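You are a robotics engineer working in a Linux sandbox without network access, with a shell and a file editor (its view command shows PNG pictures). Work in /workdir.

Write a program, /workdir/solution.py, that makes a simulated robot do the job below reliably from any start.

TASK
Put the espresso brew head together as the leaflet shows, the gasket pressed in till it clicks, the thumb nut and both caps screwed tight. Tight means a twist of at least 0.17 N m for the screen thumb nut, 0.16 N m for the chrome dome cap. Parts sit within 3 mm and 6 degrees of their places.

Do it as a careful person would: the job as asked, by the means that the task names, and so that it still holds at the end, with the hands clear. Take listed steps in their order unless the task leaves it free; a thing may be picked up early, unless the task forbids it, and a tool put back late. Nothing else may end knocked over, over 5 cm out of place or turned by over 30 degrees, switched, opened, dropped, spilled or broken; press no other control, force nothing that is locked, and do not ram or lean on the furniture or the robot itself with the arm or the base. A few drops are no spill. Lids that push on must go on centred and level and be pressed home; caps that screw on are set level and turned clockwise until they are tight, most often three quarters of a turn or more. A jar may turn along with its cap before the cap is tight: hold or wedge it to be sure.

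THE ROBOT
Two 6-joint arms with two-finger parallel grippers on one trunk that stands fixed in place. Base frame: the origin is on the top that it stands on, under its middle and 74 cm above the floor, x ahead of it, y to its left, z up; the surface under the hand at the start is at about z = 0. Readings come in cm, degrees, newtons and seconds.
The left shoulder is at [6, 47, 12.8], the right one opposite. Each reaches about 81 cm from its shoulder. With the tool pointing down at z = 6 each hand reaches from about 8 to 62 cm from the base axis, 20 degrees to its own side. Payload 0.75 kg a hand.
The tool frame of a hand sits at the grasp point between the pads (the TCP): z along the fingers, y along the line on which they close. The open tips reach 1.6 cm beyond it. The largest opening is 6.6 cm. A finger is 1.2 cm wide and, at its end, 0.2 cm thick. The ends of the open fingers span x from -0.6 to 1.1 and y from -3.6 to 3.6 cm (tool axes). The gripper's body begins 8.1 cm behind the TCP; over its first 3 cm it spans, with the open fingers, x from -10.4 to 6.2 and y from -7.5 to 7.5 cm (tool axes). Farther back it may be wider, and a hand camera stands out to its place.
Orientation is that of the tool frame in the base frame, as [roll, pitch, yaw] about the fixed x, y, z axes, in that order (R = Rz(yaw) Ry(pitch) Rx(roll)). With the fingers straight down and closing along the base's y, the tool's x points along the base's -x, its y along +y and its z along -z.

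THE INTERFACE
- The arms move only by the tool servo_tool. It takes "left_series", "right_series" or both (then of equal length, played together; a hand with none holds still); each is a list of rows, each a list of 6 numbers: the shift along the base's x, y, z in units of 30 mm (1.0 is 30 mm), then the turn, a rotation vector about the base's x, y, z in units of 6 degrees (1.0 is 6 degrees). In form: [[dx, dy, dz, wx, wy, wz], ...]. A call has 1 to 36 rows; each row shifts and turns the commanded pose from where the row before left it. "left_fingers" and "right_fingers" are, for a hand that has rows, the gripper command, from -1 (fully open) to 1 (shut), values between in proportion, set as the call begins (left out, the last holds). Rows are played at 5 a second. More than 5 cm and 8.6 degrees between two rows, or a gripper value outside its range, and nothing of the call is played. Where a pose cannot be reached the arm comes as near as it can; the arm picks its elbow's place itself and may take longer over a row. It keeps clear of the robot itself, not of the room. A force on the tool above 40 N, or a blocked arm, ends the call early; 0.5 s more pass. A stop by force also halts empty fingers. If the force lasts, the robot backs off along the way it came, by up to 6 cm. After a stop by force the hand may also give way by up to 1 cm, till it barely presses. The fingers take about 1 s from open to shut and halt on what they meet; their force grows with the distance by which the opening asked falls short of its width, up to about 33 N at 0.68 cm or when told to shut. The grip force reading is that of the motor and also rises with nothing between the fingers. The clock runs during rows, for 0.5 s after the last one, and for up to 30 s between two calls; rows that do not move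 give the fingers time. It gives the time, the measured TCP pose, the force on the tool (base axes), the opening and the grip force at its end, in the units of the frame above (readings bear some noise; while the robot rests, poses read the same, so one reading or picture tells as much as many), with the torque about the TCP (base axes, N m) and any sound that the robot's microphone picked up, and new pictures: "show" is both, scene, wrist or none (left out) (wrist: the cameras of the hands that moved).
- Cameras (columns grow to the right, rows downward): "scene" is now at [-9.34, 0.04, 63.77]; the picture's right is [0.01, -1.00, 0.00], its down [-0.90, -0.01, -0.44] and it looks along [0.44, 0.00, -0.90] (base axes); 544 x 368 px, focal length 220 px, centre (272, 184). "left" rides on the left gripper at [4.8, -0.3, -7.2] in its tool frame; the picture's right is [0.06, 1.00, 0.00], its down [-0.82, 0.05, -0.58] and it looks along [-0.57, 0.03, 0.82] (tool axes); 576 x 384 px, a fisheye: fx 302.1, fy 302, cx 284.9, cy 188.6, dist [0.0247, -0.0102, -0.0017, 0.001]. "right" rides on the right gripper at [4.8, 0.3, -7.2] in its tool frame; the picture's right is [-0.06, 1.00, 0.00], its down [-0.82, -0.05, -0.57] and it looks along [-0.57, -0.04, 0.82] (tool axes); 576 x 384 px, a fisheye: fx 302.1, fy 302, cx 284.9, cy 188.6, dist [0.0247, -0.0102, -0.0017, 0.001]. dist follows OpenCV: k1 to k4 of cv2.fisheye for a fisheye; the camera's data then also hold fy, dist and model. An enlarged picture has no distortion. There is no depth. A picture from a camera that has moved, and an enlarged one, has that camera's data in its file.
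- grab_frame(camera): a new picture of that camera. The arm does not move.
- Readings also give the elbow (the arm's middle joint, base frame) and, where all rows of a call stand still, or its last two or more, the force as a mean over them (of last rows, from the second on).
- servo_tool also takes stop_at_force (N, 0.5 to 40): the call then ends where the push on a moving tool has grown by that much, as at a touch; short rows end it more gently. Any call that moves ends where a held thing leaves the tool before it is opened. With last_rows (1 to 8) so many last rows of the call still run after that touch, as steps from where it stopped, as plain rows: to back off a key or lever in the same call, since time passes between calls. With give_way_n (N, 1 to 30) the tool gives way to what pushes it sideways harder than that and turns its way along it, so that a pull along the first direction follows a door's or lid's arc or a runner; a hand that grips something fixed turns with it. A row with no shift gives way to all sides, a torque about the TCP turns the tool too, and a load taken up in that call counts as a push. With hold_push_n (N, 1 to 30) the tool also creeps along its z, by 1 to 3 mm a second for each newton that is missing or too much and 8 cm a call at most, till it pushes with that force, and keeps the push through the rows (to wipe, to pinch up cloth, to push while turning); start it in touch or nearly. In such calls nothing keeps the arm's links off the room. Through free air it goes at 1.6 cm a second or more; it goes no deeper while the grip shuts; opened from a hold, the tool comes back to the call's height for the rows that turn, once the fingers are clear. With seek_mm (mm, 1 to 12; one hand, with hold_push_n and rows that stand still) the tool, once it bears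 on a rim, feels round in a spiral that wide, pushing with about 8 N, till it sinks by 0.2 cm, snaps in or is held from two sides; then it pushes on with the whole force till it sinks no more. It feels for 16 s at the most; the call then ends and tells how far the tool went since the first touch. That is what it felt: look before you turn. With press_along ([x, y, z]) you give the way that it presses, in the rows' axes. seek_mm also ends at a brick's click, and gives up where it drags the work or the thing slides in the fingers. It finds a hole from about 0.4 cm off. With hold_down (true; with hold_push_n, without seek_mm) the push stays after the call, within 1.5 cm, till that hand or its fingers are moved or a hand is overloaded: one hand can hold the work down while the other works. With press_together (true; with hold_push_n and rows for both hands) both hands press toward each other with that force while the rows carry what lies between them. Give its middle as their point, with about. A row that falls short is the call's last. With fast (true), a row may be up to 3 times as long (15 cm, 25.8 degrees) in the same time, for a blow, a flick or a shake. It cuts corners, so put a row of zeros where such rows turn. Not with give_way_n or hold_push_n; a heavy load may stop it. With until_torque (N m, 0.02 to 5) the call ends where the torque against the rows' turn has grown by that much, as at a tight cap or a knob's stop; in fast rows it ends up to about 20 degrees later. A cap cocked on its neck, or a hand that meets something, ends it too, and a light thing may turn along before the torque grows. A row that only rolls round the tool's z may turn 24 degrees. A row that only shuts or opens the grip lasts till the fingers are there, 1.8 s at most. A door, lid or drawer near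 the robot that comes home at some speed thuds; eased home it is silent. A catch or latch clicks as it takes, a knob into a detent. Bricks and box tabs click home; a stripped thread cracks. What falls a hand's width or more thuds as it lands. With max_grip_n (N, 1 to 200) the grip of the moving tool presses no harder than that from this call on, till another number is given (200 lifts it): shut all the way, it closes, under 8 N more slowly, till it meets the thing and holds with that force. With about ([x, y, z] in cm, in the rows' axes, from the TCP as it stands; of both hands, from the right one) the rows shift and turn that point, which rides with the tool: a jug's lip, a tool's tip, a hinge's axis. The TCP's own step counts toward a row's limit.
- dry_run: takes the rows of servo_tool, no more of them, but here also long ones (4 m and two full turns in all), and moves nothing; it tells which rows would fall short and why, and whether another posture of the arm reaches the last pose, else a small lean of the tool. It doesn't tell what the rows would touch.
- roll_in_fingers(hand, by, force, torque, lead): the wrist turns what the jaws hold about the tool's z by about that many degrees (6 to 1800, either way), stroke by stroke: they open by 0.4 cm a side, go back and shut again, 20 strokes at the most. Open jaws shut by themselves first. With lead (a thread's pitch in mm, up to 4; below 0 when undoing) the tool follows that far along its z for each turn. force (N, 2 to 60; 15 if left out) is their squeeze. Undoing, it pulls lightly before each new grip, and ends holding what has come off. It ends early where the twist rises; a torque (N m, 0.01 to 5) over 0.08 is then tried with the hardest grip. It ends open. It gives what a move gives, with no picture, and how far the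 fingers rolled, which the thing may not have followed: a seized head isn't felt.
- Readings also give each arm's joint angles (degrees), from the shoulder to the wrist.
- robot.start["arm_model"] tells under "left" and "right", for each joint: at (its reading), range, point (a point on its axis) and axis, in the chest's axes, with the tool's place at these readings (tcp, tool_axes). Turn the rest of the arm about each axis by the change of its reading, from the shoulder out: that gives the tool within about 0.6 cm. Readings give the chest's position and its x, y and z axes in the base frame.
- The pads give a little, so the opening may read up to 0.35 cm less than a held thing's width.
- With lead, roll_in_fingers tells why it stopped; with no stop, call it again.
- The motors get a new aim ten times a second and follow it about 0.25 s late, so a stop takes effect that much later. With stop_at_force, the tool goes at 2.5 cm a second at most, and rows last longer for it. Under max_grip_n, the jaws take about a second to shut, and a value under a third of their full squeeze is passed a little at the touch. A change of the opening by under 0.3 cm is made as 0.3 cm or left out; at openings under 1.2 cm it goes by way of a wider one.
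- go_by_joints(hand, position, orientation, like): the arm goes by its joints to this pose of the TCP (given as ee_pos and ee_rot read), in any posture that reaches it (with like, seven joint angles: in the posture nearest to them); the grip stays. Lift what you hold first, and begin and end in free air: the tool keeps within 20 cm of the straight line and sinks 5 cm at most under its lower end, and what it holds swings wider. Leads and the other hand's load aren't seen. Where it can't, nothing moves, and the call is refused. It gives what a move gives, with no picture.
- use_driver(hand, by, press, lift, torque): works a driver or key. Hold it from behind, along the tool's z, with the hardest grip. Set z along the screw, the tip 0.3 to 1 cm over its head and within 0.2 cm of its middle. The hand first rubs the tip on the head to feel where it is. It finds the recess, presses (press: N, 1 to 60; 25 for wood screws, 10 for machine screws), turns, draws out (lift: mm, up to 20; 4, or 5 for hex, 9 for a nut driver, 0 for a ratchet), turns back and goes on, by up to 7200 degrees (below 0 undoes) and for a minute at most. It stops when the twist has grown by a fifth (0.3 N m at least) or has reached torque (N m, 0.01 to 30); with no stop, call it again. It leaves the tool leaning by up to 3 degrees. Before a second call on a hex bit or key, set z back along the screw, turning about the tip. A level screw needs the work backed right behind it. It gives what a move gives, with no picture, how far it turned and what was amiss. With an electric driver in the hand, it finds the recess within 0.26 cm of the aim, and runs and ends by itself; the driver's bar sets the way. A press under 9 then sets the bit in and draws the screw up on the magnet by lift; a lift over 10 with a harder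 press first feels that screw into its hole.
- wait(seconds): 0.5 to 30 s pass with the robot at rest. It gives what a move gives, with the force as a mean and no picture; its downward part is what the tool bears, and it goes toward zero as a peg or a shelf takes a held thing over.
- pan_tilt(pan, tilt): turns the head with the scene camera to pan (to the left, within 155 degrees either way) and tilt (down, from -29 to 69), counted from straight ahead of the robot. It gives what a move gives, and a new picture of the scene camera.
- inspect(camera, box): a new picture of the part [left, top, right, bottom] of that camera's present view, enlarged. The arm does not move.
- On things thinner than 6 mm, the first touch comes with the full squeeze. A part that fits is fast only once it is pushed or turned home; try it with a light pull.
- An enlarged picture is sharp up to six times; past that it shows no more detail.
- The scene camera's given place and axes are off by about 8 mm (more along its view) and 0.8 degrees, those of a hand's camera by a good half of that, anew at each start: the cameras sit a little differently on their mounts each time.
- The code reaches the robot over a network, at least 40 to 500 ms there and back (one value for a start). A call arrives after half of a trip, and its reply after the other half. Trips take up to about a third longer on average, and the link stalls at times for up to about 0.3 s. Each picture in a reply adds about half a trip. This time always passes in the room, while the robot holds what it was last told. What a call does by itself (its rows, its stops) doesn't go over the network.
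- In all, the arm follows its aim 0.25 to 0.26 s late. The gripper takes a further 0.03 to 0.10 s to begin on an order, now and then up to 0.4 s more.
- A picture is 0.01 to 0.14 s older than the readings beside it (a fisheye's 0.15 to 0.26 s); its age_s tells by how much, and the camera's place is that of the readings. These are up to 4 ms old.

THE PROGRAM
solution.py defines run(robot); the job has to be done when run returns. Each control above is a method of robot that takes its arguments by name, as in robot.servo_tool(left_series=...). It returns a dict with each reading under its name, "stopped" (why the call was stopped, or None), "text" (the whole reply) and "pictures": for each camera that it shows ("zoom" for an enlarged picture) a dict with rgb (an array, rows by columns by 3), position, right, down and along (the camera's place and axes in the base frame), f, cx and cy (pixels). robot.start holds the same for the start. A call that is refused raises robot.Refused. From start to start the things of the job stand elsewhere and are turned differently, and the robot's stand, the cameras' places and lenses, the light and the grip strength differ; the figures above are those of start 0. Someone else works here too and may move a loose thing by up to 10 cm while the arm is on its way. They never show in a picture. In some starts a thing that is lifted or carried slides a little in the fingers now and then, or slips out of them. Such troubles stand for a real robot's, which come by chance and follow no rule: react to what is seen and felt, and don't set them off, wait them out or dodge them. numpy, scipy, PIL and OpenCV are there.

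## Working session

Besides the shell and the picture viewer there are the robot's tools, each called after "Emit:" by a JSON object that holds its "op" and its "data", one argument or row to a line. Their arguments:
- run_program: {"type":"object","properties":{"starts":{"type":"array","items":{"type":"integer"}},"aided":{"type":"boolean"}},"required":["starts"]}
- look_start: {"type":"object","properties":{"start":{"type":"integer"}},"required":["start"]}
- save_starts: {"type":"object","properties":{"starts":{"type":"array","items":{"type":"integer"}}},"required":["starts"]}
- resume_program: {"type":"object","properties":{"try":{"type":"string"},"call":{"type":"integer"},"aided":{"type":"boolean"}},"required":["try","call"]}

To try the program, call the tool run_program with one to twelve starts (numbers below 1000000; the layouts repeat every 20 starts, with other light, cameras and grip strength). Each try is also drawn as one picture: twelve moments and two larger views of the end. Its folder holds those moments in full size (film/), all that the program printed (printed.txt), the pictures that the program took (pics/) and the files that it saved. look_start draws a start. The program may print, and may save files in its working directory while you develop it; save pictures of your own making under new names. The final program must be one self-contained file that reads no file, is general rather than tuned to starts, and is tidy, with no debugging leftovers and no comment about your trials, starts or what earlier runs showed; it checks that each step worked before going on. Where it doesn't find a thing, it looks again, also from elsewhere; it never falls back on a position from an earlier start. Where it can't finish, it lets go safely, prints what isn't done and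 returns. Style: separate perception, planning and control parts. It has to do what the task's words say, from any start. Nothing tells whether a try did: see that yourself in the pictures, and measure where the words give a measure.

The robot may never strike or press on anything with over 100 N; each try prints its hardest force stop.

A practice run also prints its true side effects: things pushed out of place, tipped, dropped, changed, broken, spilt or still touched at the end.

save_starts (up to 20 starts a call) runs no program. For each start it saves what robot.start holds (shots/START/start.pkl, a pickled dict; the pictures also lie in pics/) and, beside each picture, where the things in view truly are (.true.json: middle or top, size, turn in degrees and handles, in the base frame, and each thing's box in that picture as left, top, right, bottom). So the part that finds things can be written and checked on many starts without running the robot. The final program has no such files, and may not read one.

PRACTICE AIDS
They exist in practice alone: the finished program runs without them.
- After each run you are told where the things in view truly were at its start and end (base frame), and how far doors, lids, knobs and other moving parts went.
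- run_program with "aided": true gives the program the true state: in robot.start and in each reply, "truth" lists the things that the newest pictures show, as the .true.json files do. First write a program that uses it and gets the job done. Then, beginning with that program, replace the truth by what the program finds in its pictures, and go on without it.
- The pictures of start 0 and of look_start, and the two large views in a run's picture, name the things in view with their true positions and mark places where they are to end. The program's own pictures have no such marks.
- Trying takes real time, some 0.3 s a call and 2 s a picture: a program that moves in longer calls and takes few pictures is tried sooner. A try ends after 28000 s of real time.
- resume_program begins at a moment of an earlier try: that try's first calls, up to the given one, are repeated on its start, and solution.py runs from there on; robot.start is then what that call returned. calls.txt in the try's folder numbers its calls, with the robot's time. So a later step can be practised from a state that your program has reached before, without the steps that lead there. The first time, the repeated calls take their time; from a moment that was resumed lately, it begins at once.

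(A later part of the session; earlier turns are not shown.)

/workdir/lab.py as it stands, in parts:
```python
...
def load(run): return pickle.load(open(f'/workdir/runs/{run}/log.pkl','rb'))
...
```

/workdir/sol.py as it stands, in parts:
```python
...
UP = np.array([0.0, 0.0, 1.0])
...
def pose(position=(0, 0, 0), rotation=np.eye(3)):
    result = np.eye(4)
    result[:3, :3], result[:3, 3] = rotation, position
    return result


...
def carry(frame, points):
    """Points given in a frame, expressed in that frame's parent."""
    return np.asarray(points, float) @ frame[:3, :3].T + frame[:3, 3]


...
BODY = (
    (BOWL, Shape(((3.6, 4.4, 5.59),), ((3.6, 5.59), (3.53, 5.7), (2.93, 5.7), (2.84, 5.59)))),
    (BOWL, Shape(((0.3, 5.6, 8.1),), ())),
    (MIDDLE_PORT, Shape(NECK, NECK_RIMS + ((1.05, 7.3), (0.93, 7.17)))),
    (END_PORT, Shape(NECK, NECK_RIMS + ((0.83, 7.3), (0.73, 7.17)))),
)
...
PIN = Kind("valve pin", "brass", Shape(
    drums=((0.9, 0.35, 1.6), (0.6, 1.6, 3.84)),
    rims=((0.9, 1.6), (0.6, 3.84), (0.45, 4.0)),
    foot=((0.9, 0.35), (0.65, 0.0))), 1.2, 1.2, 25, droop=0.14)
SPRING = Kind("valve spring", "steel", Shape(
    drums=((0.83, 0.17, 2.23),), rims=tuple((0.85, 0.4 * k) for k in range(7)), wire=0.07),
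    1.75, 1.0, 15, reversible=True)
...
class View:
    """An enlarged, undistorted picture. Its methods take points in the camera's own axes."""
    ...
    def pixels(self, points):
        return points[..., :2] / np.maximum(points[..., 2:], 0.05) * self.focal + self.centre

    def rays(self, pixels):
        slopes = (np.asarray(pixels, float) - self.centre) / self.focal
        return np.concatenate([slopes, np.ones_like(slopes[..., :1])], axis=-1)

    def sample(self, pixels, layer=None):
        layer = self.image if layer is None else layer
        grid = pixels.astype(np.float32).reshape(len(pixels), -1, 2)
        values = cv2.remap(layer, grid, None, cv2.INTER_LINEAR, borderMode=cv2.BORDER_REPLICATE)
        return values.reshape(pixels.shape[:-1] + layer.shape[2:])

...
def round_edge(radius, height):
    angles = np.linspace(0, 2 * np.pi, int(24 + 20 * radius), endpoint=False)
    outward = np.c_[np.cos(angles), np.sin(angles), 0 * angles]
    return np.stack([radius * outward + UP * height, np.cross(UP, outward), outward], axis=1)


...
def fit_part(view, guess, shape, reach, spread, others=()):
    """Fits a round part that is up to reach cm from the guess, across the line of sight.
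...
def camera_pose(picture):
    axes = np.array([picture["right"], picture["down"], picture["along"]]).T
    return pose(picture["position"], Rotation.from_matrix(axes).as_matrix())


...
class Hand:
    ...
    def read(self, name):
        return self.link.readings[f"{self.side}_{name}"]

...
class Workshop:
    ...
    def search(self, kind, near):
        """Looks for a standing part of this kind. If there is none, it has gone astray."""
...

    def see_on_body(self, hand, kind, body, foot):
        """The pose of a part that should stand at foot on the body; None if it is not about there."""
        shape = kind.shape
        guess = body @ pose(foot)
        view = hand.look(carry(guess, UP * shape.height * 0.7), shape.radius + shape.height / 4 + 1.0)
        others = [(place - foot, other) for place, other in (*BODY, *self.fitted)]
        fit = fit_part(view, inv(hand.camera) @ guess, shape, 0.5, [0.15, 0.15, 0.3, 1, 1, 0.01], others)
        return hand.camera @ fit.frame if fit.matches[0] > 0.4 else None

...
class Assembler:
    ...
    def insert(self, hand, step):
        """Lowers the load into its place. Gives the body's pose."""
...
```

```bash
cd /workdir && cat src/c_edges.py
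```

```text
# ======================================================================================
# Perception: laying models over pictures
# ======================================================================================


class View:
    """An enlarged, undistorted picture. Its methods take points in the camera's own axes."""

    def __init__(self, picture):
        self.image = cv2.GaussianBlur(picture["rgb"].astype(np.float32), (0, 0), 0.7)
        self.focal = picture["f"]
        self.centre = np.array([picture["cx"], picture["cy"]]) - 0.5
        self.free = np.ones(self.image.shape[:2], np.uint8)     # 0 where the hand is in the way
        self.free[[0, -1]] = self.free[:, [0, -1]] = 0

    def pixels(self, points):
        return points[..., :2] / np.maximum(points[..., 2:], 0.05) * self.focal + self.centre

    def rays(self, pixels):
        slopes = (np.asarray(pixels, float) - self.centre) / self.focal
        return np.concatenate([slopes, np.ones_like(slopes[..., :1])], axis=-1)

    def sample(self, pixels, layer=None):
        layer = self.image if layer is None else layer
        grid = pixels.astype(np.float32).reshape(len(pixels), -1, 2)
        values = cv2.remap(layer, grid, None, cv2.INTER_LINEAR, borderMode=cv2.BORDER_REPLICATE)
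        return values.reshape(pixels.shape[:-1] + layer.shape[2:])

    def shows(self, pixels):
        return self.sample(pixels, self.free) > 0

    def cover(self, corners, margin=0.0):
        """Marks the picture as blocked behind a convex solid, grown by a margin."""
        corners = (corners[:, None] + box_corners(*[(-margin, margin)] * 3)).reshape(-1, 3)
        hull = cv2.convexHull(np.clip(self.pixels(corners), -3e4, 3e4).astype(np.int32))
        cv2.fillConvexPoly(self.free, hull, 0)


# An outline is an N x 3 x 3 array: for each sample its point, the edge's direction there and
# the direction out of the material.

def straight_edge(start, end, outward, count):
    points = np.linspace(start, end, count)
    directions = unit(np.subtract(end, start)), np.asarray(outward, float)
    return np.stack([points, *(np.broadcast_to(d, points.shape) for d in directions)], axis=1)


def round_edge(radius, height):
    angles = np.linspace(0, 2 * np.pi, int(24 + 20 * radius), endpoint=False)
    outward = np.c_[np.cos(angles), np.sin(angles), 0 * angles]
    return np.stack([radius * outward + UP * height, np.cross(UP, outward), outward], axis=1)


def shifted(outline, shift):
    return outline + np.outer([1, 0, 0], shift)


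def behind_drums(points, eye, drums, margin=-0.03):
    """Which points an eye cannot see for the upright cylinders of a shape."""
    hidden = np.zeros(len(points), bool)
    ray = eye - points
    climb = np.where(np.abs(ray[:, 2]) < 1e-6, 1e-6, ray[:, 2])
    nearest = -(points[:, :2] * ray[:, :2]).sum(1) / np.maximum((ray[:, :2] ** 2).sum(1), 1e-9)
    for radius, bottom, top in drums:
        ends = (np.array([[bottom - margin], [top + margin]]) - points[:, 2]) / climb
        along = np.clip(nearest, *np.maximum(np.sort(ends, axis=0), 0))
        passes = norm(points[:, :2] + along[:, None] * ray[:, :2], axis=1) < radius + margin
        hidden |= passes & (ends.max(0) > 0)
    return hidden


def coil_outline(shape, eye):
    """A coil's silhouette, inside and out; the edges between its turns are too alike to be used."""
    radius, bottom, top = shape.drums[0]
    rings = np.concatenate([round_edge(radius - shape.wire, z)
                            for z in np.linspace(bottom + shape.wire, top - shape.wire, 9)])
    core, along = rings[:, 0], rings[:, 1]
    across = unit(np.cross(along, eye - core))
    outline = np.concatenate([np.stack([core + shape.wire * side, along, side], axis=1)
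                              for side in (across, -across)])
    beside = outline[:, 0] + 0.04 * outline[:, 2]
    passes = norm(np.cross(core - beside[:, None], unit(beside - eye)[:, None]), axis=-1).min(1)
    return outline[passes > shape.wire + 0.02]


def round_outline(shape, eye):
    """The rims and flanks of a round thing that an eye sees."""
    if shape.wire:
        return coil_outline(shape, eye)
    edges = [round_edge(*rim) for rim in shape.rims + shape.foot]
    for radius, bottom, top in shape.drums:
        if norm(eye[:2]) > 1.3 * radius:
            spread = np.degrees(np.arccos(radius / norm(eye[:2])))
            count = 2 + int(8 * (top - bottom) * norm(unit(eye)[:2]))
            for side in (towards(heading(eye) - spread), towards(heading(eye) + spread)):
                edges.append(straight_edge(radius * side + UP * (bottom + 0.1),
                                           radius * side + UP * (top - 0.1), side, count))
    outline = np.concatenate(edges) if edges else np.zeros((0, 3, 3))
    return outline[~behind_drums(outline[:, 0], eye, shape.drums)]


def board_outline(eye):
    """The board's silhouette against the table."""
    edges = []
    for axis, sign in ((0, -1), (0, 1), (1, -1), (1, 1)):
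        outward, along = np.eye(3)[axis] * sign, np.eye(3)[1 - axis] * (BOARD[1 - axis] - 0.5)
        middle = outward * BOARD[axis] + UP * (0.08 if eye @ outward > BOARD[axis] else BOARD[2])
        edges.append(straight_edge(middle - along, middle + along, outward, 40))
    return np.concatenate(edges)


def unhidden(outline, eye, things):
    """What an eye sees of an outline past round things, given as (place, shape)."""
    for place, shape in things:
        outline = outline[~behind_drums(outline[:, 0] - place, eye - place, shape.drums)]
    return outline


def body_outline(eye, fitted=()):
    """The edges of the bowl, the ports and the parts fitted to them, given as (place, shape)."""
    things = [*BODY, *fitted]
    edges = [shifted(round_outline(replace(shape, foot=()), eye - place), place)
             for place, shape in things if not shape.wire]
    return unhidden(np.concatenate(edges), eye, things)


# A finger tapers toward its tip. Each of its faces: place at the tip, slope per cm back.
OPEN, TIP_Z = 6.6, 1.6
FINGER_FAR, FINGER_NEAR = (-0.21, -0.342), (0.78, 0.209)
FINGER_INNER, FINGER_OUTER = (0.0, 0.091), (0.197, 0.415)


def finger_point(x_face, y_face, back, half_gap):
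    y = abs(half_gap) + y_face[0] + y_face[1] * back
    return np.array([x_face[0] + x_face[1] * back, np.copysign(y, half_gap), TIP_Z - back])


def finger_corners(half_gap, length=5.5):
    return np.array([finger_point(x_face, y_face, back, half_gap) for back in (0, length)
                     for x_face in (FINGER_FAR, FINGER_NEAR)
                     for y_face in (FINGER_INNER, FINGER_OUTER)])


def finger_outline(gap):
    """The silhouette of the open fingers' ends in their hand's camera, in tool axes."""
    edges = []
    for half in (-gap / 2, gap / 2):
        for faces, outward in (((FINGER_FAR, FINGER_INNER), (-1, -half / gap, 0)),
                               ((FINGER_NEAR, FINGER_OUTER), (1, half / gap, 0))):
            edges.append(straight_edge(finger_point(*faces, 0.2, half),
                                       finger_point(*faces, 2.2, half), outward, 20))
        ends = [finger_point(face, FINGER_INNER, 0, half) for face in (FINGER_FAR, FINGER_NEAR)]
        edges.append(straight_edge(*np.linspace(*ends, 11)[[1, -2]], UP, 12))
    return np.concatenate(edges)


def woodiness(rgb):
    return np.clip((rgb[..., 0] - rgb[..., 1]) / (rgb[..., 0] + rgb[..., 1] + 20), -0.08, 0.1) * 300


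def blackness(rgb):
    return -np.clip(rgb[..., 1], 25, 70)


def project(view, frame, outline):
    """The pixels of an outline's points and its outward normals in the picture."""
    pixels = view.pixels(carry(frame, outline[:, 0]))
    along, outward = (view.pixels(carry(frame, outline[:, 0] + 0.01 * outline[:, k])) - pixels
                      for k in (1, 2))
    normals = unit(np.c_[along[:, 1], -along[:, 0]])
    return pixels, normals * np.where((normals * outward).sum(1) < 0, -1, 1)[:, None]


def find_edges(view, pixels, normals, reach, trait=None):
    """How far along each normal the picture has an edge, and where one was found at all.

    With a trait, only a step from much of it to little of it counts; else any change of colour.
    """
    pitch = max(0.5, reach / 25)
    steps = np.arange(-np.ceil(reach / pitch) - 3, np.ceil(reach / pitch) + 4) * pitch
    line = pixels[:, None] + steps[:, None] * normals[:, None]
    colours = view.sample(line)
    if trait is None:
        strength = norm(colours[:, 4:] - colours[:, :-4], axis=-1)
    else:
        strength = trait(colours[:, :-4]) - trait(colours[:, 4:])
    free = view.shows(line)
    strength *= free[:, 4:] & free[:, :-4]
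    steps = steps[2:-2]
    weighted = strength * np.exp(-0.5 * (steps / reach) ** 2)
    summits = (strength[:, 1:-1] >= strength[:, 2:]) & (strength[:, 1:-1] >= strength[:, :-2])
    best = (weighted[:, 1:-1] * summits).argmax(1) + 1
    before, peak, after = (strength[np.arange(len(best)), best + k] for k in (-1, 0, 1))
    found = (peak > 12) & (peak >= before) & (peak >= after) & (before > 0) & (after > 0)
    nudge = 0.5 * (before - after) / np.minimum(before - 2 * peak + after, -1e-6)
    return steps[best] + pitch * np.clip(nudge, -0.5, 0.5), found


@dataclass
class Fit:
    frame: np.ndarray           # the model's pose in the camera's axes
    information: np.ndarray     # of a step (shift, turn) of the model in its own axes
    matches: list               # per outline: the share of its visible points that met an edge
    counts: list                # per outline: how many of its points are in view


def fit_outlines(view, guess, outlines, reaches, spread, start=None):
    """Moves a model till its outlines lie on the picture's edges.

    outlines(eye, reach) lists (outline, trait); spread says how far the guess may be off in
    each of the model's six directions; reaches are the widths of the search, in pixels.
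    """
    frame = guess if start is None else start
    prior = np.diag(1.0 / np.square(spread))
    for reach in reaches:
        points, normals, targets, sights = [], [], [], []
        for outline, trait in outlines(inv(frame)[:3, 3], reach):
            outline = outline[carry(frame, outline[:, 0])[:, 2] > 2.0]
            if len(outline) == 0:
                sights.append((0, 0))
                continue
            pixels, normal = project(view, frame, outline)
            offsets, found = find_edges(view, pixels, normal, reach, trait)
            found &= view.shows(pixels) | (reach > 10)
            sights.append((found.sum(), view.shows(pixels).sum()))
            points.append(outline[found, 0])
            normals.append(normal[found])
            targets.append((pixels + offsets[:, None] * normal)[found])
        points, normals, targets = (np.concatenate(a + [np.zeros((0, n))])
                                    for a, n in ((points, 3), (normals, 2), (targets, 2)))
        noise = max(reach / 4, 0.6)
        for _ in range(4):
            seen = carry(frame, points)
            misses = ((view.pixels(seen) - targets) * normals).sum(1)
            slope = np.c_[normals, -(normals * seen[:, :2]).sum(1) / seen[:, 2]]
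            slope = (slope * view.focal / seen[:, 2:]) @ frame[:3, :3]
            jacobian = np.c_[slope, np.radians(np.cross(points, slope))]
            weights = 0.2 / (noise ** 2 + misses ** 2)      # neighbours' errors go together
            information = (jacobian.T * weights) @ jacobian
            off = step_between(np.eye(4), inv(guess) @ frame)
            step = -np.linalg.solve(information + prior, jacobian.T @ (weights * misses) + prior @ off)
            frame = frame @ stepped(np.eye(4), step)
    close = np.split(np.abs(misses) < max(1.2, reach / 2), np.cumsum([n for n, _ in sights])[:-1])
    return Fit(frame, information, [c.sum() / max(n, 1) for c, (_, n) in zip(close, sights)],
               [n for _, n in sights])


class Grain:
    """The way that the edges run in a window of a picture, and how marked they are."""

    def __init__(self, view, low, high, blur, striped=False):
        self.view, self.corner = view, np.floor(low - 4 * blur)
        extent = np.minimum(high - low + 8 * blur, 1200).astype(int)
        window = self.corner + np.stack(np.meshgrid(*map(np.arange, extent)), -1)
        smooth = cv2.GaussianBlur(view.sample(window), (0, 0), blur)
        across, down = (cv2.Sobel(smooth, cv2.CV_32F, 1 - k, k) * blur / 8 for k in (0, 1))
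        self.layer = np.dstack([(across ** 2 - down ** 2).sum(-1), 2 * (across * down).sum(-1)])
        if striped:
            self.layer = cv2.GaussianBlur(self.layer, (0, 0), 3 * blur)
        self.layer *= (view.shows(window) / (norm(self.layer, axis=-1) + 25))[..., None]

    def along(self, frame, outline, shifts):
        """For each shift in the picture, how well its edges run along an outline (-1 to 1)."""
        pixels, normals = project(self.view, frame, outline)
        doubled = np.c_[normals[:, 0] ** 2 - normals[:, 1] ** 2, 2 * normals[:, 0] * normals[:, 1]]
        found = self.view.sample(np.float32(pixels - self.corner) + np.float32(shifts[:, None]), self.layer)
        return found.reshape(len(shifts), -1) @ np.float32(doubled.ravel()) / len(pixels)


def square_grid(steps):
    return np.stack(np.meshgrid(steps, steps), -1).reshape(-1, 2)


def slide_into_place(view, frame, outline, reach):
    """Slides a model across the line of sight, by up to reach cm, to where edges run along it.

    Gives its new pose and the mean strength of the edges there (0 to 1).
    """
    size = view.focal / frame[2, 3]
    blur, reach = max(1.0, 0.03 * size), reach * size
    pixels = view.pixels(carry(frame, outline[:, 0]))
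    shifts = square_grid(np.arange(-reach, reach, max(blur, reach / 30)))
    scores = Grain(view, pixels.min(0) - reach, pixels.max(0) + reach, blur).along(frame, outline, shifts)
    return pose((*shifts[scores.argmax()] / size, 0)) @ frame, scores.max()


def silhouette(view, frame, drums):
    """The convex outline in the picture of a round thing's cylinders."""
    points = np.concatenate([round_edge(radius, z)[::3, 0] for radius, *ends in drums for z in ends])
    return cv2.convexHull(view.pixels(carry(frame, points)).astype(np.float32))
```

```bash
cd /workdir && cat src/d_find.py
```

```text
# ======================================================================================
# Perception: finding the fingers, the body and the parts
# ======================================================================================


def find_tips(view, mount, gap):
    """The point between the open fingers' tips in the camera's axes, or None."""
    outline = finger_outline(gap)
    fit = fit_outlines(view, inv(mount), lambda eye, reach: [(outline, blackness if reach > 3 else None)],
                       (45, 25, 12, 6, 3, 2), [0.5] * 6)
    return carry(fit.frame, UP * TIP_Z) if fit.matches[0] > 0.8 else None


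def seen_from_above(view, camera, height, xs, ys, layer):
    """A layer of the picture mapped on a level plane, and where the picture shows that plane."""
    points = carry(inv(camera), np.stack(np.broadcast_arrays(xs[None], ys[:, None], height), -1))
    pixels = view.pixels(points)
    return view.sample(pixels, layer), view.shows(pixels) & (points[..., 2] > 1)


def spot_board(view, camera):
    """The best match of a wooden rectangle on the teal table: its score and its pose."""
    cell = 0.75
    xs, ys = np.arange(-15, 75, cell), np.arange(-55, 55, cell)
    red, green, blue = np.moveaxis(np.log(view.image + 10), -1, 0)
    wood = (red - green > 0.12) & (green - blue > 0.2) & (green > np.log(55))
    teal = red - green < -0.08
    layers, shown = seen_from_above(view, camera, BOARD[2], xs, ys,
                                    np.dstack([wood, teal]).astype(np.float32))
    wood, teal = np.moveaxis(layers * shown[..., None], -1, 0)
    grid = np.stack(np.meshgrid(*[np.arange(-24, 25) * cell] * 2), -1)
    best = (0.0, np.eye(4))
    for yaw in range(0, 180, 10):
        outside = (np.abs(grid @ turn(UP * yaw)[:2, :2]) - BOARD[:2]).max(-1)
        board, border = ((band / band.sum()).astype(np.float32) for band in
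                         ((-4 < outside) & (outside < -0.5), (1 < outside) & (outside < 4)))
        score = (np.clip(cv2.filter2D(wood - teal, -1, board), 0, 1)
                 * np.clip(cv2.filter2D(teal - wood, -1, border), 0, 1))
        row, column = np.unravel_index(score.argmax(), score.shape)
        if score.max() > best[0]:
            best = (score.max(), pose((xs[column], ys[row], 0), turn(UP * yaw)))
    return best


def fit_body(view, guess, spread, reaches, fitted=(), start=None):
    """Fits the board's edges and, in the narrower searches, the brew head's."""
    def outlines(eye, reach):
        found = [(board_outline(eye), woodiness if reach > 3 else None)]
        return found + [(body_outline(eye, fitted), None)] if reach <= 6 else found

    return fit_outlines(view, guess, outlines, reaches, spread, start)


def refind_body(view, guess, fitted=(), spread=(2, 2, 2, 3, 3, 3)):
    """Fits the body from a guess that is a few cm off at most. Gives None if it does not fit."""
    board = fit_body(view, guess, spread, (30, 15, 8)).frame
    slid, _ = slide_into_place(view, board, body_outline(inv(board)[:3, 3], fitted), 1.5)
    fit = max((fit_body(view, guess, spread, (6, 6, 4, 3, 2, 1.5, 1.5), fitted, start)
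               for start in (guess, board, slid)), key=lambda each: sum(each.matches))
    (board, head), counts = fit.matches, fit.counts
    good = head > 0.72 or (head > 0.5 and board > 0.8) or (head > 0.6 and (board > 0.55 or counts[0] < 30))
    return fit if good and counts[1] > 100 else None


def find_body(view, camera, fitted=()):
    """Finds and fits the body anywhere in a picture, or gives None."""
    score, rough = spot_board(view, camera)
    if score < 0.15:
        return None
    board = fit_body(view, inv(camera) @ rough, [4, 4, 4, 6, 6, 10], (60, 40, 25, 15)).frame
    return refind_body(view, board, fitted) or refind_body(view, board @ pivot(UP, UP * 180), fitted)


def fit_part(view, guess, shape, reach, spread, others=()):
    """Fits a round part that is up to reach cm from the guess, across the line of sight.

    others are the round things that may hide some of it, placed from its foot.
    """
    def outlines(eye, _):
        return [(unhidden(round_outline(shape, eye), eye, others), None)]

    start, _ = slide_into_place(view, guess, outlines(inv(guess)[:3, 3], 0)[0][0], reach)
    size = view.focal / guess[2, 3]
    reaches = [max(1.5, size * cm) for cm in (0.12, 0.08, 0.05, 0.035, 0.035)]
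    return fit_outlines(view, guess, outlines, reaches, spread, start)


def fit_standing(view, guess, shape, reach):
    """Fits a part that stands about as guessed, its height in some doubt. Gives its pose, or None."""
    spread = [1, 1, 0.02 if shape.wire else 0.1, 0.4, 0.4, 0.01]
    fits = {z: fit_part(view, guess @ pose(UP * z), shape, reach, spread)
            for z in ((0,) if shape.wire else (0, -0.25, 0.25, -0.6, 0.6))}
    scores = {z: fit.matches[0] - 0.25 * (abs(z) > 0.3) for z, fit in fits.items()}
    best = max(scores, key=scores.get)
    return fits[best].frame if scores[best] > 0.4 else None


def fit_load(view, mount, kind, held, fresh):
    """Fits a part in the fingers, from its last known pose in the tool's axes.

    Fresh from the table, its height is known. Later it may have slid along the fingers.
    """
    shape = kind.shape
    if fresh:       # the fingers have centred it
        held = pose((0, kind.axis[1] - carry(held, UP * shape.height)[1], 0)) @ held
    if shape.wire:
        spread = [0.2, 0.01, 0.01, 0.3, 0.5, 0.01] if fresh else [0.04, 0.01, 0.4, 0.3, 0.5, 0.01]
    else:
        spread = [0.2, 0.1, 0.1, 2, 2, 0.01] if fresh else [0.15, 0.1, 0.3, 2, 4, 0.01]
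    fit = fit_part(view, inv(mount) @ held, shape, 0.4, spread)
    if not fresh and fit.matches[0] < 0.6:
        slid = [fit_part(view, inv(mount) @ held @ pose(UP * z), shape, 0.5, spread)
                for z in (-0.8, -0.4, 0.4)]
        best = max(slid, key=lambda each: each.matches[0])
        fit = best if best.matches[0] > fit.matches[0] + 0.15 else fit
    return fit


def tints(view):
    """Each pixel's colour (red and blue against green) less the table's there; and bare table."""
    logs = np.log(cv2.GaussianBlur(view.image, (0, 0), 0.8) + 12)
    tint = logs[..., [0, 2]] - logs[..., [1]]
    teal = (tint[..., 0] < -0.1) & (np.abs(tint[..., 1] + 0.07) < 0.2) & (view.image[..., 1] > 35)

    def spread(layer):
        small = cv2.resize(layer.astype(np.float32), (48, 48), interpolation=cv2.INTER_AREA)
        return cv2.resize(cv2.GaussianBlur(small, (0, 0), 2.5), teal.shape[::-1])

    usual = np.median(tint[teal], axis=0) if teal.any() else np.array([-0.25, -0.07])
    table = (spread(tint * teal[..., None]) + 1e-3 * usual) / (spread(teal) + 1e-3)[..., None]
    return tint - table, (norm(tint - table, axis=-1) < 0.11) & (table[..., 0] < -0.1)


def stands_out(tint, bare):
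    """The pixels that show neither the table nor wood."""
    hue = np.degrees(np.arctan2(tint[..., 1], tint[..., 0]))
    return (~bare & ((hue < -42) | (hue > -9))).astype(np.uint8)


def colour_of(tint):
    """Names the colour of a set of pixels."""
    red, blue = np.median(tint[norm(tint, axis=1) >= np.median(norm(tint, axis=1))], axis=0)
    if blue > 0.2 and red < 0.15:
        return "blue"
    if red > 0.85 and blue > -0.2:
        return "red"
    # Chrome gets redder, but hardly yellower, from what it mirrors.
    return "brass" if blue < -0.13 - 0.6 * max(red - 0.3, 0) else "steel"


def overlap(a, b):
    return cv2.intersectConvexConvex(a, b)[0]


@dataclass
class Spot:
    """Something that may be a part of this kind, standing at this place on the table."""
    kind: Kind
    place: np.ndarray
    score: float
    sharpness: float    # pixels per cm


def blobs_in(view, mask, tint):
    """The connected patches of a mask, as (convex outline, colour)."""
    mask = cv2.morphologyEx(mask.astype(np.uint8), cv2.MORPH_OPEN, np.ones((3, 3))) * view.free
    contours, links = cv2.findContours(mask, cv2.RETR_CCOMP, cv2.CHAIN_APPROX_SIMPLE)
    for contour, link in zip(contours, links[0] if contours else ()):
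        hull = cv2.convexHull(contour)
        if link[3] < 0 and cv2.contourArea(hull) >= 25:
            inside = cv2.fillConvexPoly(np.zeros_like(mask), hull, 1) & mask
            yield hull.astype(np.float32), colour_of(tint[inside > 0])


def centre_of(hull):
    moments = cv2.moments(hull)
    return np.array([moments["m10"], moments["m01"]]) / moments["m00"]


def blobs_on_table(view, tint, bare):
    """What stands apart on the table, and what stands on it before something wooden."""
    blobs = list(blobs_in(view, ~bare, tint))
    for hull, colour in blobs_in(view, stands_out(tint, bare), tint):
        around = centre_of(hull) + 1.4 * (hull[:, 0] - centre_of(hull))
        alone = any(cv2.contourArea(other) < 6 * overlap(other, hull) for other, _ in blobs)
        if not alone and view.sample(around, bare.astype(np.float32)).mean() > 0.3:
            blobs.append((hull, colour))
    return blobs


def spot_parts(view, camera, tint, bare):
    """For each blob on the table, its likeness to each kind of its colour."""
    spots = []
    for hull, colour in blobs_on_table(view, tint, bare):
        ray = camera[:3, :3] @ unit(view.rays(centre_of(hull)))
        for kind in (kind for kind in KINDS if kind.colour == colour and ray[2] < -0.5):
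            radius, _, top = kind.shape.drums[-1]
            frame = inv(camera) @ pose(flat(camera[:3, 3] + ray * (0.8 * top - camera[2, 3]) / ray[2]))
            size = cv2.contourArea(hull) / (np.pi * (radius * view.focal / frame[2, 3]) ** 2)
            if 0.25 < size < 9 and view.shows(silhouette(view, frame, [(radius, top)])[:, 0]).mean() > 0.8:
                spots.append(liken(view, camera, frame, kind, hull))
    return spots


def liken(view, camera, frame, kind, blob):
    """Lays a kind's outline on a blob: its top must be filled, and nothing stand out beyond it."""
    radius, _, top = kind.shape.drums[-1]
    if kind.shape.wire:     # its edges are too faint from afar
        shift = centre_of(blob) - centre_of(silhouette(view, frame, kind.shape.drums))
        frame, edges = pose((*shift * frame[2, 3] / view.focal, 0)) @ frame, 0.65
    else:
        frame, edges = slide_into_place(view, frame, round_outline(kind.shape, inv(frame)[:3, 3]), 0.8)
    face, whole = silhouette(view, frame, [(radius, top)]), silhouette(view, frame, kind.shape.drums)
    score = overlap(face, blob) / cv2.contourArea(face) * overlap(whole, blob) / cv2.contourArea(blob)
    centre = carry(camera @ frame, UP * top)
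    ray = centre - camera[:3, 3]
    return Spot(kind, flat(centre + ray * (top - centre[2]) / ray[2]),
                score * max(edges, 0), view.focal / frame[2, 3])


class Table:
    """What the looks so far have shown of the table: where it is bare, and where parts stand."""

    XS, YS = np.arange(-25.0, 85.0), np.arange(-75.0, 76.0)

    def __init__(self):
        self.bare = np.zeros((len(self.YS), len(self.XS)), bool)
        self.spots = []

    def add_look(self, view, camera, body):
        tint, bare = tints(view)
        layer = bare.astype(np.float32)
        seen, shown = seen_from_above(view, camera, 0.0, self.XS, self.YS, layer)
        self.bare |= shown & (seen > 0.9)
        self.spots = [spot for spot in self.spots if not self._gone(spot, view, camera, layer)]
        self.spots += [spot for spot in spot_parts(view, camera, tint, bare)
                       if (np.abs(carry(inv(body), spot.place)) > BOARD).any()]

    @staticmethod
    def _gone(spot, view, camera, bare):
        around = np.concatenate([round_edge(r, spot.kind.shape.height)[:, 0] for r in (0.4, 1.0, 2.4)])
        points = carry(inv(camera), spot.place + around)
        pixels = view.pixels(points)
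        sharp = view.focal / max(points[:, 2].max(), 1.0) > 0.7 * spot.sharpness
        return sharp and view.shows(pixels).all() and view.sample(pixels, bare).mean() > 0.99

    def forget(self, place, kinds=KINDS):
        self.spots = [spot for spot in self.spots
                      if spot.kind not in kinds or norm(flat(spot.place - place)) > 2.5]

    def add_part(self, kind, place):
        self.spots.append(Spot(kind, flat(place), 1.0, 25.0))

    def clear(self, place, radius):
        """Notes that a part has been taken from this place."""
        self.forget(place)
        self.bare |= np.hypot(self.XS - place[0], self.YS[:, None] - place[1]) < radius + 1

    def bareness(self, place):
        """How much of the table close round a place has been seen bare."""
        near = np.hypot(self.XS - place[0], self.YS[:, None] - place[1]) < 1.6
        return self.bare[near].sum() / max(near.sum(), 1)

    def clusters(self):
        """The spots, grouped by place, each group with its sharpest first."""
        groups = []
        for spot in sorted(self.spots, key=lambda spot: -spot.sharpness * spot.score):
            near = [group for group in groups if norm(group[0].place - spot.place) < 2.5]
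            if near:
                near[0].append(spot)
            else:
                groups.append([spot])
        return groups

    def assign(self, kinds):
        """The likeliest place for each of these parts, or None where there is none."""
        groups = self.clusters()
        support = np.zeros((len(kinds), len(groups) + len(kinds)))
        for row, kind in enumerate(kinds):
            for column, group in enumerate(groups):
                support[row, column] = sum(spot.score ** 3 * spot.sharpness
                                           for spot in group if spot.kind == kind)
        _, columns = linear_sum_assignment(np.sqrt(support), maximize=True)
        return [next(spot.place for spot in groups[column] if spot.kind == kind)
                if support[row, column] > 0.3 else None
                for row, (kind, column) in enumerate(zip(kinds, columns))]
```

```bash
cd /workdir && cat src/e_astray.py; ls -t /tmp/*.py | head -8
```

```text
# ======================================================================================
# Perception: parts that have gone astray and may lie any way up
# ======================================================================================

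# A look is a pair of a view and its camera's pose.


def middle_of(shape, frame):
    return carry(frame, UP * shape.height / 2)


def aimed(shape, frame, axis):
    """A round thing's pose, turned about its middle till its axis has a given direction."""
    return pivot(middle_of(shape, frame), turn_onto(frame[:3, 2], axis + 1e-5)) @ frame


def turned_over(shape, frame):
    return frame @ pivot(UP * shape.height / 2, [0, 180, 0])


def floor_under(point, body):
    """The height of the table, or of the board where a point is over it."""
    return BOARD_TOP * (np.abs(carry(inv(body), flat(point))) < BOARD).all()


def hide_brew_head(view, frame, fitted):
    for low, high in BODY_BOXES:
        view.cover(carry(frame, box_corners(*zip(low, high)) + [[0, 0, BOARD_TOP], [0, 0, 0]] * 4), 0.1)
    for place, radius, top in body_posts(fitted):
        rims = np.concatenate([round_edge(radius, z)[::4, 0] for z in (BOARD_TOP, top)])
        view.cover(carry(frame, flat(place) + rims), 0.1)


def suspects_in(view, camera, kind, body):
    """The blobs on the table and the board, as (middle, how like the part in size and colour)."""
    tint, bare = tints(view)
    usual = kind.shape.radius * (2 * kind.shape.radius + kind.shape.height)
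    for mask in (~bare, stands_out(tint, bare)):
        for hull, colour in blobs_in(view, mask, tint):
            ray = camera[:3, :3] @ view.rays(centre_of(hull))
            if unit(ray)[2] < -0.5:
                floor = floor_under(camera[:3, 3] + ray * (BOARD_TOP - camera[2, 3]) / ray[2], body)
                depth = (floor + 1.1 - camera[2, 3]) / ray[2]
                size = cv2.contourArea(hull) * (depth / view.focal) ** 2 / usual
                likeness = np.exp(-np.log(size) ** 2) * (1.0 if colour == kind.colour else 0.25)
                yield camera[:3, 3] + ray * depth, likeness


def gather(suspects):
    """Joins the suspects that lie together, as (middle, summed likeness)."""
    groups = []
    for point, likeness in sorted(suspects, key=lambda suspect: -suspect[1]):
        near = [group for group in groups if norm(group[0][0] - point) < 2.2]
        if near:
            near[0].append((point, likeness))
        elif likeness > 0.05:
            groups.append([(point, likeness)])
    return [(np.average(points, axis=0, weights=weights), sum(weights))
            for points, weights in (zip(*group) for group in groups)]


def band(view, frame, shape, margin):
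    """Evenly spaced pixels round a thing's silhouette, a margin outside it or (negative) inside."""
    drums = [(radius + margin, low - margin, top + margin) for radius, low, top in shape.drums]
    hull = silhouette(view, frame, drums)[:, 0]
    hull = np.r_[hull, hull[:1]]
    way = np.r_[0, np.cumsum(norm(np.diff(hull, axis=0), axis=1))]
    return np.float32([np.interp(np.linspace(0, way[-1], 30), way, each) for each in hull.T]).T


def grain_outline(shape, eye):
    """The lines along which a part shows edges: its outline, its ribs and a coil's turns."""
    radius, bottom, top = shape.drums[0]
    lines = [round_outline(replace(shape, wire=0.0), eye)]
    if shape.wire:
        rings = np.concatenate([round_edge(*rim) for rim in shape.rims])
        shown = rings[:, 2] @ unit(eye) > 0.7 * norm(unit(eye)[:2])
        lines = [rings[shown | (np.abs(rings[:, 0, 2] - shape.height * (eye[2] > 0)) < 0.1)]]
    for side in (towards(heading(eye) + angle) for angle in (-50, -25, 0, 25, 50) if shape.ribbed):
        count = int(20 * norm(unit(eye)[:2]) ** 2)
        lines.append(straight_edge(radius * side + UP * (bottom + 0.3),
                                   radius * side + UP * (top - 0.3), side, count))
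    return np.concatenate(lines)


class Scan:
    """Scores a round part's poses in one look, for all offsets of its middle from a point."""

    STEP, BLUR = 0.14, 0.07

    def __init__(self, look, shape, middle, offsets):
        (self.view, self.camera), self.shape = look, shape
        seen = carry(inv(self.camera), middle)
        size, pixel = self.view.focal / seen[2], self.view.pixels(seen)
        moved = (self.view.pixels(carry(inv(self.camera), middle + offsets)) - pixel) / size
        self.steps = np.arange(-np.abs(moved).max(), np.abs(moved).max() + self.STEP, self.STEP)
        self.cells = np.round((moved - self.steps[0]) / self.STEP).astype(int) @ [1, len(self.steps)]
        self.shifts = np.float32(size * square_grid(self.steps))
        extent = size * (self.steps[-1] + shape.radius + shape.height / 2)
        blur = 0.04 if shape.wire else self.BLUR
        self.grain = Grain(self.view, pixel - extent, pixel + extent, blur * size, shape.wire > 0)
        solid = np.float32(stands_out(*tints(self.view)) * self.view.free)
        self.solid = cv2.GaussianBlur(solid, (0, 0), self.BLUR * size)

    def scores(self, frame):
        """Edges have to run along the part's outline, and the background has to end there."""
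        seen = inv(self.camera) @ frame
        outline = grain_outline(self.shape, inv(seen)[:3, 3])
        inside, outside = (band(self.view, seen, self.shape, margin) + self.shifts[:, None]
                           for margin in (-0.15, 0.25))
        contrast = (self.view.sample(inside, self.solid) - self.view.sample(outside, self.solid)).mean(1)
        scores = self.grain.along(seen, outline[::len(outline) // 90 + 1], self.shifts) + 0.5 * contrast
        return cv2.dilate(scores.reshape(len(self.steps), -1), np.ones((3, 3))).ravel()[self.cells]


class Finder:
    """Finds a round part's pose near a guess, in one or more close looks."""

    def __init__(self, looks, shape, guess, reach, heights):
        self.looks, self.shape, self.guess = looks, shape, guess
        self.offsets = box_corners(*[np.arange(-reach, reach, 0.15)] * 2, heights)
        self.scans = [Scan(look, self.shape, middle_of(shape, guess), self.offsets) for look in looks]

    def rough(self, axes):
        """For each direction of the axis, the best score and pose; the best first."""
        found = []
        for axis in axes:
            frame = aimed(self.shape, self.guess, axis)
            scores = np.mean([scan.scores(frame) for scan in self.scans], axis=0)
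            found.append((scores.max(), pose(self.offsets[scores.argmax()]) @ frame))
        return sorted(found, key=lambda each: -each[0])

    def fine(self, frame, spread):
        """Fits a rough pose to the edges in all looks. Gives the mean match and the pose."""
        floor = np.diag(np.square([0.08, 0.08, 0.08, 0.5, 0.5, 0.5]))
        for _ in range(2):
            fits = [fit_part(view, inv(camera) @ frame, self.shape, 0.3, spread)
                    for view, camera in self.looks]
            weights = [fit.matches[0] ** 2 * inv(inv(fit.information + 1e-3 * np.eye(6)) + floor)
                       for fit in fits]
            steps = [step_between(np.eye(4), inv(frame) @ camera @ fit.frame)
                     for fit, (_, camera) in zip(fits, self.looks)]
            step = np.linalg.solve(sum(weights) + np.diag(0.2 / np.square(spread)),
                                   sum(weight @ each for weight, each in zip(weights, steps)))
            frame = frame @ stepped(np.eye(4), step)
        return np.mean([fit.matches[0] for fit in fits]), frame


def marks_agree(look, kind, frame):
    """Whether the end that faces the camera is marked as it should be: from -1 to 1.

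    The diffuser has eight holes in its top, the filter's top is blue, the cap's and the nut's smooth.
    """
    (view, camera), height = look, kind.shape.height
    seen = fit_part(view, inv(camera) @ frame, kind.shape, 0.3, [0.2, 0.2, 0.2, 2, 2, 0.01]).frame
    facing = unit(inv(seen)[:3, 3] - UP * height / 2)[2]

    def on_end(radii, layer, inset=0.0):
        rings = round_edge(1.15, 0)[:, None, 0] / 1.15 * np.reshape(radii, (-1, 1))
        return view.sample(view.pixels(carry(seen, rings + UP * abs(height * (facing > 0) - inset))), layer)

    light = np.log(view.image + 12)
    if kind is FILTER:
        return np.sign(facing) * np.sign(on_end(0.15, tints(view)[0][..., 1], 0.4).mean() - 0.25)
    if kind in (CAP, NUT):
        radii, smooth = ((0.8, 1.27), 0.1) if kind is CAP else ((0.5, 1.0), 0.15)
        roughness = np.abs(np.diff(on_end(np.linspace(*radii, 20), light.mean(-1)), 2)).max(1)
        return facing * np.sign(smooth - np.median(roughness)) * (abs(facing) > 0.6)
    ring = on_end(1.15, light[..., 0])[:, 0]
    waves = np.abs(np.fft.rfft(ring)) / len(ring)
    return facing * np.sign(waves[8] - 0.02 - waves[[6, 7, 9, 10]].mean()) * (abs(facing) > 0.3)


def find_any_way_up(looks, kind, middle, expected):
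    """The score and the pose of a part near a point. expected is its likelier axis."""
    shape = kind.shape
    finder = Finder(looks, shape, pose(middle - UP * shape.height / 2), 1.8, np.arange(-1.0, 1.6, 0.25))
    heights = np.linspace(-1, 1, 110)
    axes = [np.sqrt(1 - z * z) * towards(137.5 * k) + z * UP for k, z in enumerate(heights)]
    leads = []
    for _, frame in finder.rough(axes + [towards(yaw) for yaw in range(0, 360, 10)]):
        if len(leads) < 3 and all(abs(frame[:3, 2] @ lead[:3, 2]) < 0.9 for lead in leads):
            leads.append(frame)
    found = []
    for lead in leads + [turned_over(shape, lead) for lead in leads]:
        near = [lead[:3, :3] @ unit(UP + slope * towards(yaw))
                for slope in (0.1, 0.22) for yaw in range(0, 360, 45)]
        score, frame = finder.rough([lead[:3, 2], *near])[0]
        match, frame = finder.fine(frame, [0.3, 0.3, 0.3, 6, 6, 0.01])
        marked = kind in (DIFFUSER, NUT, FILTER, CAP)
        marks = np.mean([marks_agree(look, kind, frame) for look in looks]) if marked else 0
        found.append((score + match + 0.2 * marks + 0.03 * frame[:3, 2] @ expected, frame))
    return max(found, key=lambda each: each[0])


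def same_way_up(shape, frame, before):
    """The pose of a ring whose faces look alike, going by its pose before it stayed or toppled."""
    axis, shift = before[:3, 2], flat(middle_of(shape, frame) - middle_of(shape, before))
    return frame if frame[:3, 2] @ (axis - UP * (shift @ axis)) > 0 else turned_over(shape, frame)


def come_to_rest(kind, frame, body):
    """A pose made exact where the part plainly stands or lies on the table or the board."""
    shape, axis = kind.shape, frame[:3, 2]
    floor = floor_under(middle_of(shape, frame), body)
    for resting in (UP, -UP, unit(unit(flat(axis)) - kind.droop * UP)):
        if angle_between(axis, resting) < (30 if shape.wire else 12):
            level = aimed(shape, frame, resting)
            rims = np.concatenate([round_edge(*rim)[:, 0] for rim in shape.rims + shape.foot])
            height = carry(level, rims)[:, 2].min() - floor
            if abs(height) < 0.8:
                return raised(level, -height)
    return frame
/tmp/e.py
/tmp/t.py
/tmp/a.py
/tmp/lint.py
/tmp/q.py
/tmp/q2.py
```

```bash
cd /workdir && cat /tmp/t.py | head -50; echo ------; cat /tmp/a.py | head -50; echo -----; cat rep.py | head -60
```

```text
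import sys,json,glob; sys.path.insert(0,'/workdir')
from sol import *
np.set_printoptions(precision=2,suppress=True,linewidth=200)
def load(n):
    f=f'runs/060_start109/pics/{n}_zoom.json'; d=json.load(open(f)); d['rgb']=cv2.imread(f[:-5]+'.png')[...,::-1]
    return View(d),camera_pose(d)
for kind,ns,c in ((NUT,(282,285,300,319,333,352,367,383),(303,340)),(SCREEN,(131,134,150,160),(295,310))):
    v,cam=load(ns[0]); ray=cam[:3,:3]@v.rays(np.array(c,float)); H=kind.shape.height
    x=flat(cam[:3,2]); R=turn(UP*heading(x))
    f=max((fit_part(v,inv(cam)@pose(cam[:3,3]+ray*(z+H-cam[2,3])/ray[2]-UP*H,R),kind.shape,.6,[1,1,1,3,3,.01]) for z in np.arange(-1,1.1,.25)),key=lambda f:f.matches[0])
    first=held=f.frame; print(kind.name,'%.2f'%f.matches[0])
    for n in ns[1:]:
        v,_=load(n); f=fit_load(v,np.eye(4),kind,held,False)
        if f.matches[0]>0.3: held=f.frame
        mid=UP*H/2
        g=max((fit_part(v,first@pivot(mid,[0,a,0]),kind.shape,.5,[.15,.1,.3,2,4,.01]) for a in range(-40,41,10)),key=lambda f:f.matches[0])
        print(n,'%.2f'%f.matches[0],'tilt %.0f'%angle_between(first[:3,2],f.frame[:3,2]),carry(inv(first),carry(f.frame,mid))-mid,'| wide %.2f tilt %.0f'%(g.matches[0],angle_between(first[:3,2],g.frame[:3,2])),carry(inv(first),carry(g.frame,mid))-mid)
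------
import pickle,numpy as np
L=pickle.load(open('runs/048_start53/log.pkl','rb'))
k=[i for i,l in enumerate(L) if 'lift_out' in l['tag']]
first=[i for i in k if i<k[0]+25]
for i in first[3:]+[first[-1]+1,first[-1]+2]:
    l=L[i]; r=l['reply']
    if l['name']=='dry_run': continue
    s='left' if 'left_series' in l['args'] or l['args'].get('camera')=='left' else 'right'
    st=l['state']
    T={t['name'].split()[-1]:(t['centre'],t['tilt']) for t in r.get('truth',[]) if 'gasket' in t['name'] or 'shower' in t['name']}
    print(l['n'],l['tag'][2:30],st[s+'_ee_pos'],st[s+'_ee_rot'],st[s+'_finger_gap'],st[s+'_contact_force'],T)
-----
import sys,glob,re
pat=re.compile(r'^(?!  \d+ (part|load|body|onbody|lowered|stroke|pressed|tighten)| \d+ take|== CK|STEP|calls|\s*$)|SETBACK|RELAY|NONE|None|LOST')
for d in sorted(sum((glob.glob(f'runs/{a.replace("_","_start") if "_" in a else a+"_*"}') for a in sys.argv[1:]),[])):
    L=open(d+'/printed.txt').read().split('\n'); print('##',d[5:],' '.join(re.search(r'tighten (\S+)',l)[1] for l in L if ' tighten ' in l and '!!' not in l), '| lowered',' '.join(re.search(r'left (\S+)',l)[1] for l in L if 'lowered' in l))
    k=0;st=''
    for l in L:
        if l.startswith('STEP'): st=l.split()[1]
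        if pat.search(l) and not l.startswith('The brew'):
            k+=1
            if k<=14: print(' ',st,re.sub(r'\s+',' ',l).replace('; the commanded pose is now the measured one','')[:150])
    if k>14: print('  ...',k)
```

```bash
cd /workdir && cat > /tmp/t.py <<'EOF'
import sys,glob,pickle,os,re; sys.path.insert(0,'/workdir')
from sol import *
np.set_printoptions(precision=2,suppress=True,linewidth=200)
rows=[]
for d in sorted(glob.glob('runs/0[2-6]*_start*')):
    if not os.path.exists(d+'/log.pkl'): continue
    try: L=pickle.load(open(d+'/log.pkl','rb'))
    except Exception: continue
    txt=open(d+'/printed.txt').read()
    for l in L:
        if l['name']=='inspect' and l['tag'].startswith('5 ') and 'see_on_body' in l['tag'] and os.path.exists(d+'/own/%03d.png'%l['n']):
            p=dict(l['reply']['pictures']['zoom']); p['rgb']=cv2.imread(d+'/own/%03d.png'%l['n'])[...,::-1]
            v,cam=View(p),camera_pose(p)
            ray=cam[:3,:3]@v.rays(np.array(p['rgb'].shape[1::-1])/2-.5)
            z=6.6+0.7*2.4
            pt=cam[:3,3]+ray*(z-cam[2,3])/ray[2]
            guess=inv(cam)@pose(pt-UP*0.7*2.4)
            others=[(np.array([0,0,-6.6]),BODY[2][1]),(np.array([0,0,-1.6]),PIN.shape)]
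            f=fit_part(v,guess,SPRING.shape,0.5,[0.15,0.15,0.3,1,1,0.01],others)
            ring=np.concatenate([round_edge(r,z)[:,0] for r,z in ((0.76,2.16),)])
            c=np.log(v.sample(v.pixels(carry(f.frame,ring)))+12)
            y=c[:,0]-c[:,2]
            pin=np.log(v.sample(v.pixels(carry(f.frame,round_edge(0.25,2.4)[:,0])))+12); py=np.median(pin[:,0]-pin[:,2])
            m=re.search(r'\n  %d onbody (.*)'%l['n'],txt)
            rows.append((d[5:],l['n'],f.matches[0],np.percentile(y,[25,50,75]),py,m[1][:5]+m[1][m[1].find('T'):] if m else ''))
for r in sorted(rows,key=lambda r:r[3][1]): print(r[0],r[1],'%.2f'%r[2],r[3],'%.2f'%r[4],r[5])
EOF
python3 /tmp/t.py > /tmp/o.txt; wc -l /tmp/o.txt; head -5 /tmp/o.txt; tail -32 /tmp/o.txt
```

```text
55 /tmp/o.txt
045_start81 388 0.57 [-0.11 -0.09  0.04] 1.33 0.73 T[30.8, -10.1] z[6.6, 9.0] tilt0
040_start67 1057 0.70 [0.01 0.03 0.09] 1.56 0.70 T[33.2, -4.9] z[6.6, 9.0] tilt0
040_start67 1053 0.70 [-0.01  0.03  0.08] 1.65 0.63 T[33.2, -4.9] z[6.6, 9.0] tilt0
037_start42 412 0.59 [0.01 0.06 0.24] 1.47 0.64 T[27.7, -6.7] z[6.6, 9.0] tilt0
040_start67 1047 0.53 [0.03 0.07 0.65] 1.02 0.68 T[33.2, -4.9] z[6.6, 9.0] tilt0
033_start4 378 0.66 [0.14 0.23 0.95] 1.57 0.63 T[28.7, -13.3] z[6.6, 9.0] tilt0
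045_start89 471 0.52 [0.14 0.23 0.62] 1.56 0.58 T[35.1, 2.4] z[6.6, 9.0] tilt0
045_start87 517 0.66 [0.12 0.23 0.91] 1.48 0.72 T[33.3, -4.8] z[6.6, 9.0] tilt0
063_start35 516 0.59 [0.02 0.24 0.52] 1.55 0.70 T[20.5, -5.8] z[6.6, 9.0] tilt0
063_start32 461 0.55 [0.11 0.25 0.37] 1.54 0.71 T[23.6, 3.9] z[6.6, 9.0] tilt0
040_start71 1773 0.69 [0.08 0.26 0.38] 1.53 0.66 T[29.7, -1.3] z[6.6, 9.0] tilt0
045_start86 635 0.64 [0.14 0.27 0.39] 1.62 0.60 T[29.5, -8.1] z[6.6, 9.0] tilt0
033_start9 375 0.63 [0.07 0.27 0.61] 1.54 0.66 T[35.3, 2.1] z[6.6, 9.0] tilt0
033_start17 370 0.53 [0.19 0.28 0.44] 1.70 0.67 T[27.5, 2.2] z[6.6, 9.0] tilt0
045_start88 443 0.66 [0.15 0.29 1.19] 1.56 0.69 T[36.9, -11.0] z[6.6, 9.0] tilt0
037_start49 394 0.51 [0.14 0.29 0.71] 1.64 0.72 T[35.2, 2.2] z[6.6, 9.0] tilt0
037_start47 480 0.62 [0.19 0.3  0.46] 1.57 0.58 T[33.3, -4.8] z[6.6, 9.0] tilt0
039_start64 918 0.48 [0.1 0.3 0.5] 1.44 0.66 T[28.6, -13.4] z[6.6, 9.0] tilt0
045_start91 390 0.53 [0.16 0.31 1.17] 1.55 0.61 T[29.8, -0.4] z[6.6, 9.0] tilt0
040_start69 657 0.71 [0.16 0.32 0.43] 1.65 0.78 T[35.2, 2.3] z[6.6, 9.0] tilt0
037_start48 441 0.62 [0.19 0.33 0.81] 1.59 0.64 T[36.8, -11.1] z[6.6, 9.0] tilt0
040_start67 1041 0.64 [0.08 0.34 1.4 ] 1.60 0.55 T[33.2, -4.9] z[6.6, 9.0] tilt0
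045_start82 442 0.71 [0.14 0.37 0.59] 1.64 0.68 T[27.7, -6.7] z[6.6, 9.0] tilt0
039_start64 908 0.54 [0.23 0.39 0.84] 1.05 0.57 T[28.6, -13.4] z[6.6, 9.0] tilt0
033_start5 447 0.64 [0.05 0.41 0.5 ] 1.25 0.66 T[42.4, -1.3] z[6.6, 9.0] tilt0
039_start64 902 0.63 [0.25 0.43 0.86] 1.62 0.70 T[28.6, -13.4] z[6.6, 9.0] tilt0
037_start59 429 0.63 [0.09 0.44 1.19] 1.64 0.66 T[27.5, 5.1] z[6.6, 9.0] tilt0
039_start64 914 0.51 [0.24 0.45 0.69] 1.66 0.69 T[28.6, -13.4] z[6.6, 9.0] tilt0
033_start18 620 0.65 [0.34 0.52 0.78] 1.60 0.64 T[35.2, 9.8] z[6.6, 9.0] tilt0
045_start83 395 0.57 [0.18 0.57 0.93] 1.47 0.64 T[24.9, 0.3] z[6.6, 9.0] tilt0
063_start30 569 0.55 [0.66 0.81 1.59] 0.71 0.49 T[34.4, -4.7] z[0.0, 1.7] tilt90 yaw148.0
063_start30 587 0.39 [0.69 1.06 1.49] 0.90 0.51 T[34.4, -4.7] z[0.0, 1.7] tilt90 yaw148.0
063_start30 565 0.55 [0.71 1.19 1.53] 0.81 0.45 T[34.4, -4.7] z[0.0, 1.7] tilt90 yaw148.0
063_start30 553 0.54 [1.27 1.4  1.72] 1.31 0.52 T[34.4, -4.7] z[0.0, 1.7] tilt90 yaw148.0
063_start30 575 0.49 [1.25 1.47 1.71] 1.40 0.39 T[34.4, -4.7] z[0.0, 1.7] tilt90 yaw148.0
063_start30 581 0.45 [1.49 1.64 1.77] 1.57 0.41 T[34.4, -4.7] z[0.0, 1.7] tilt90 yaw148.0
063_start30 559 0.53 [1.58 1.68 1.79] 1.40 0.41 T[34.4, -4.7] z[0.0, 1.7] tilt90 yaw148.0
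```

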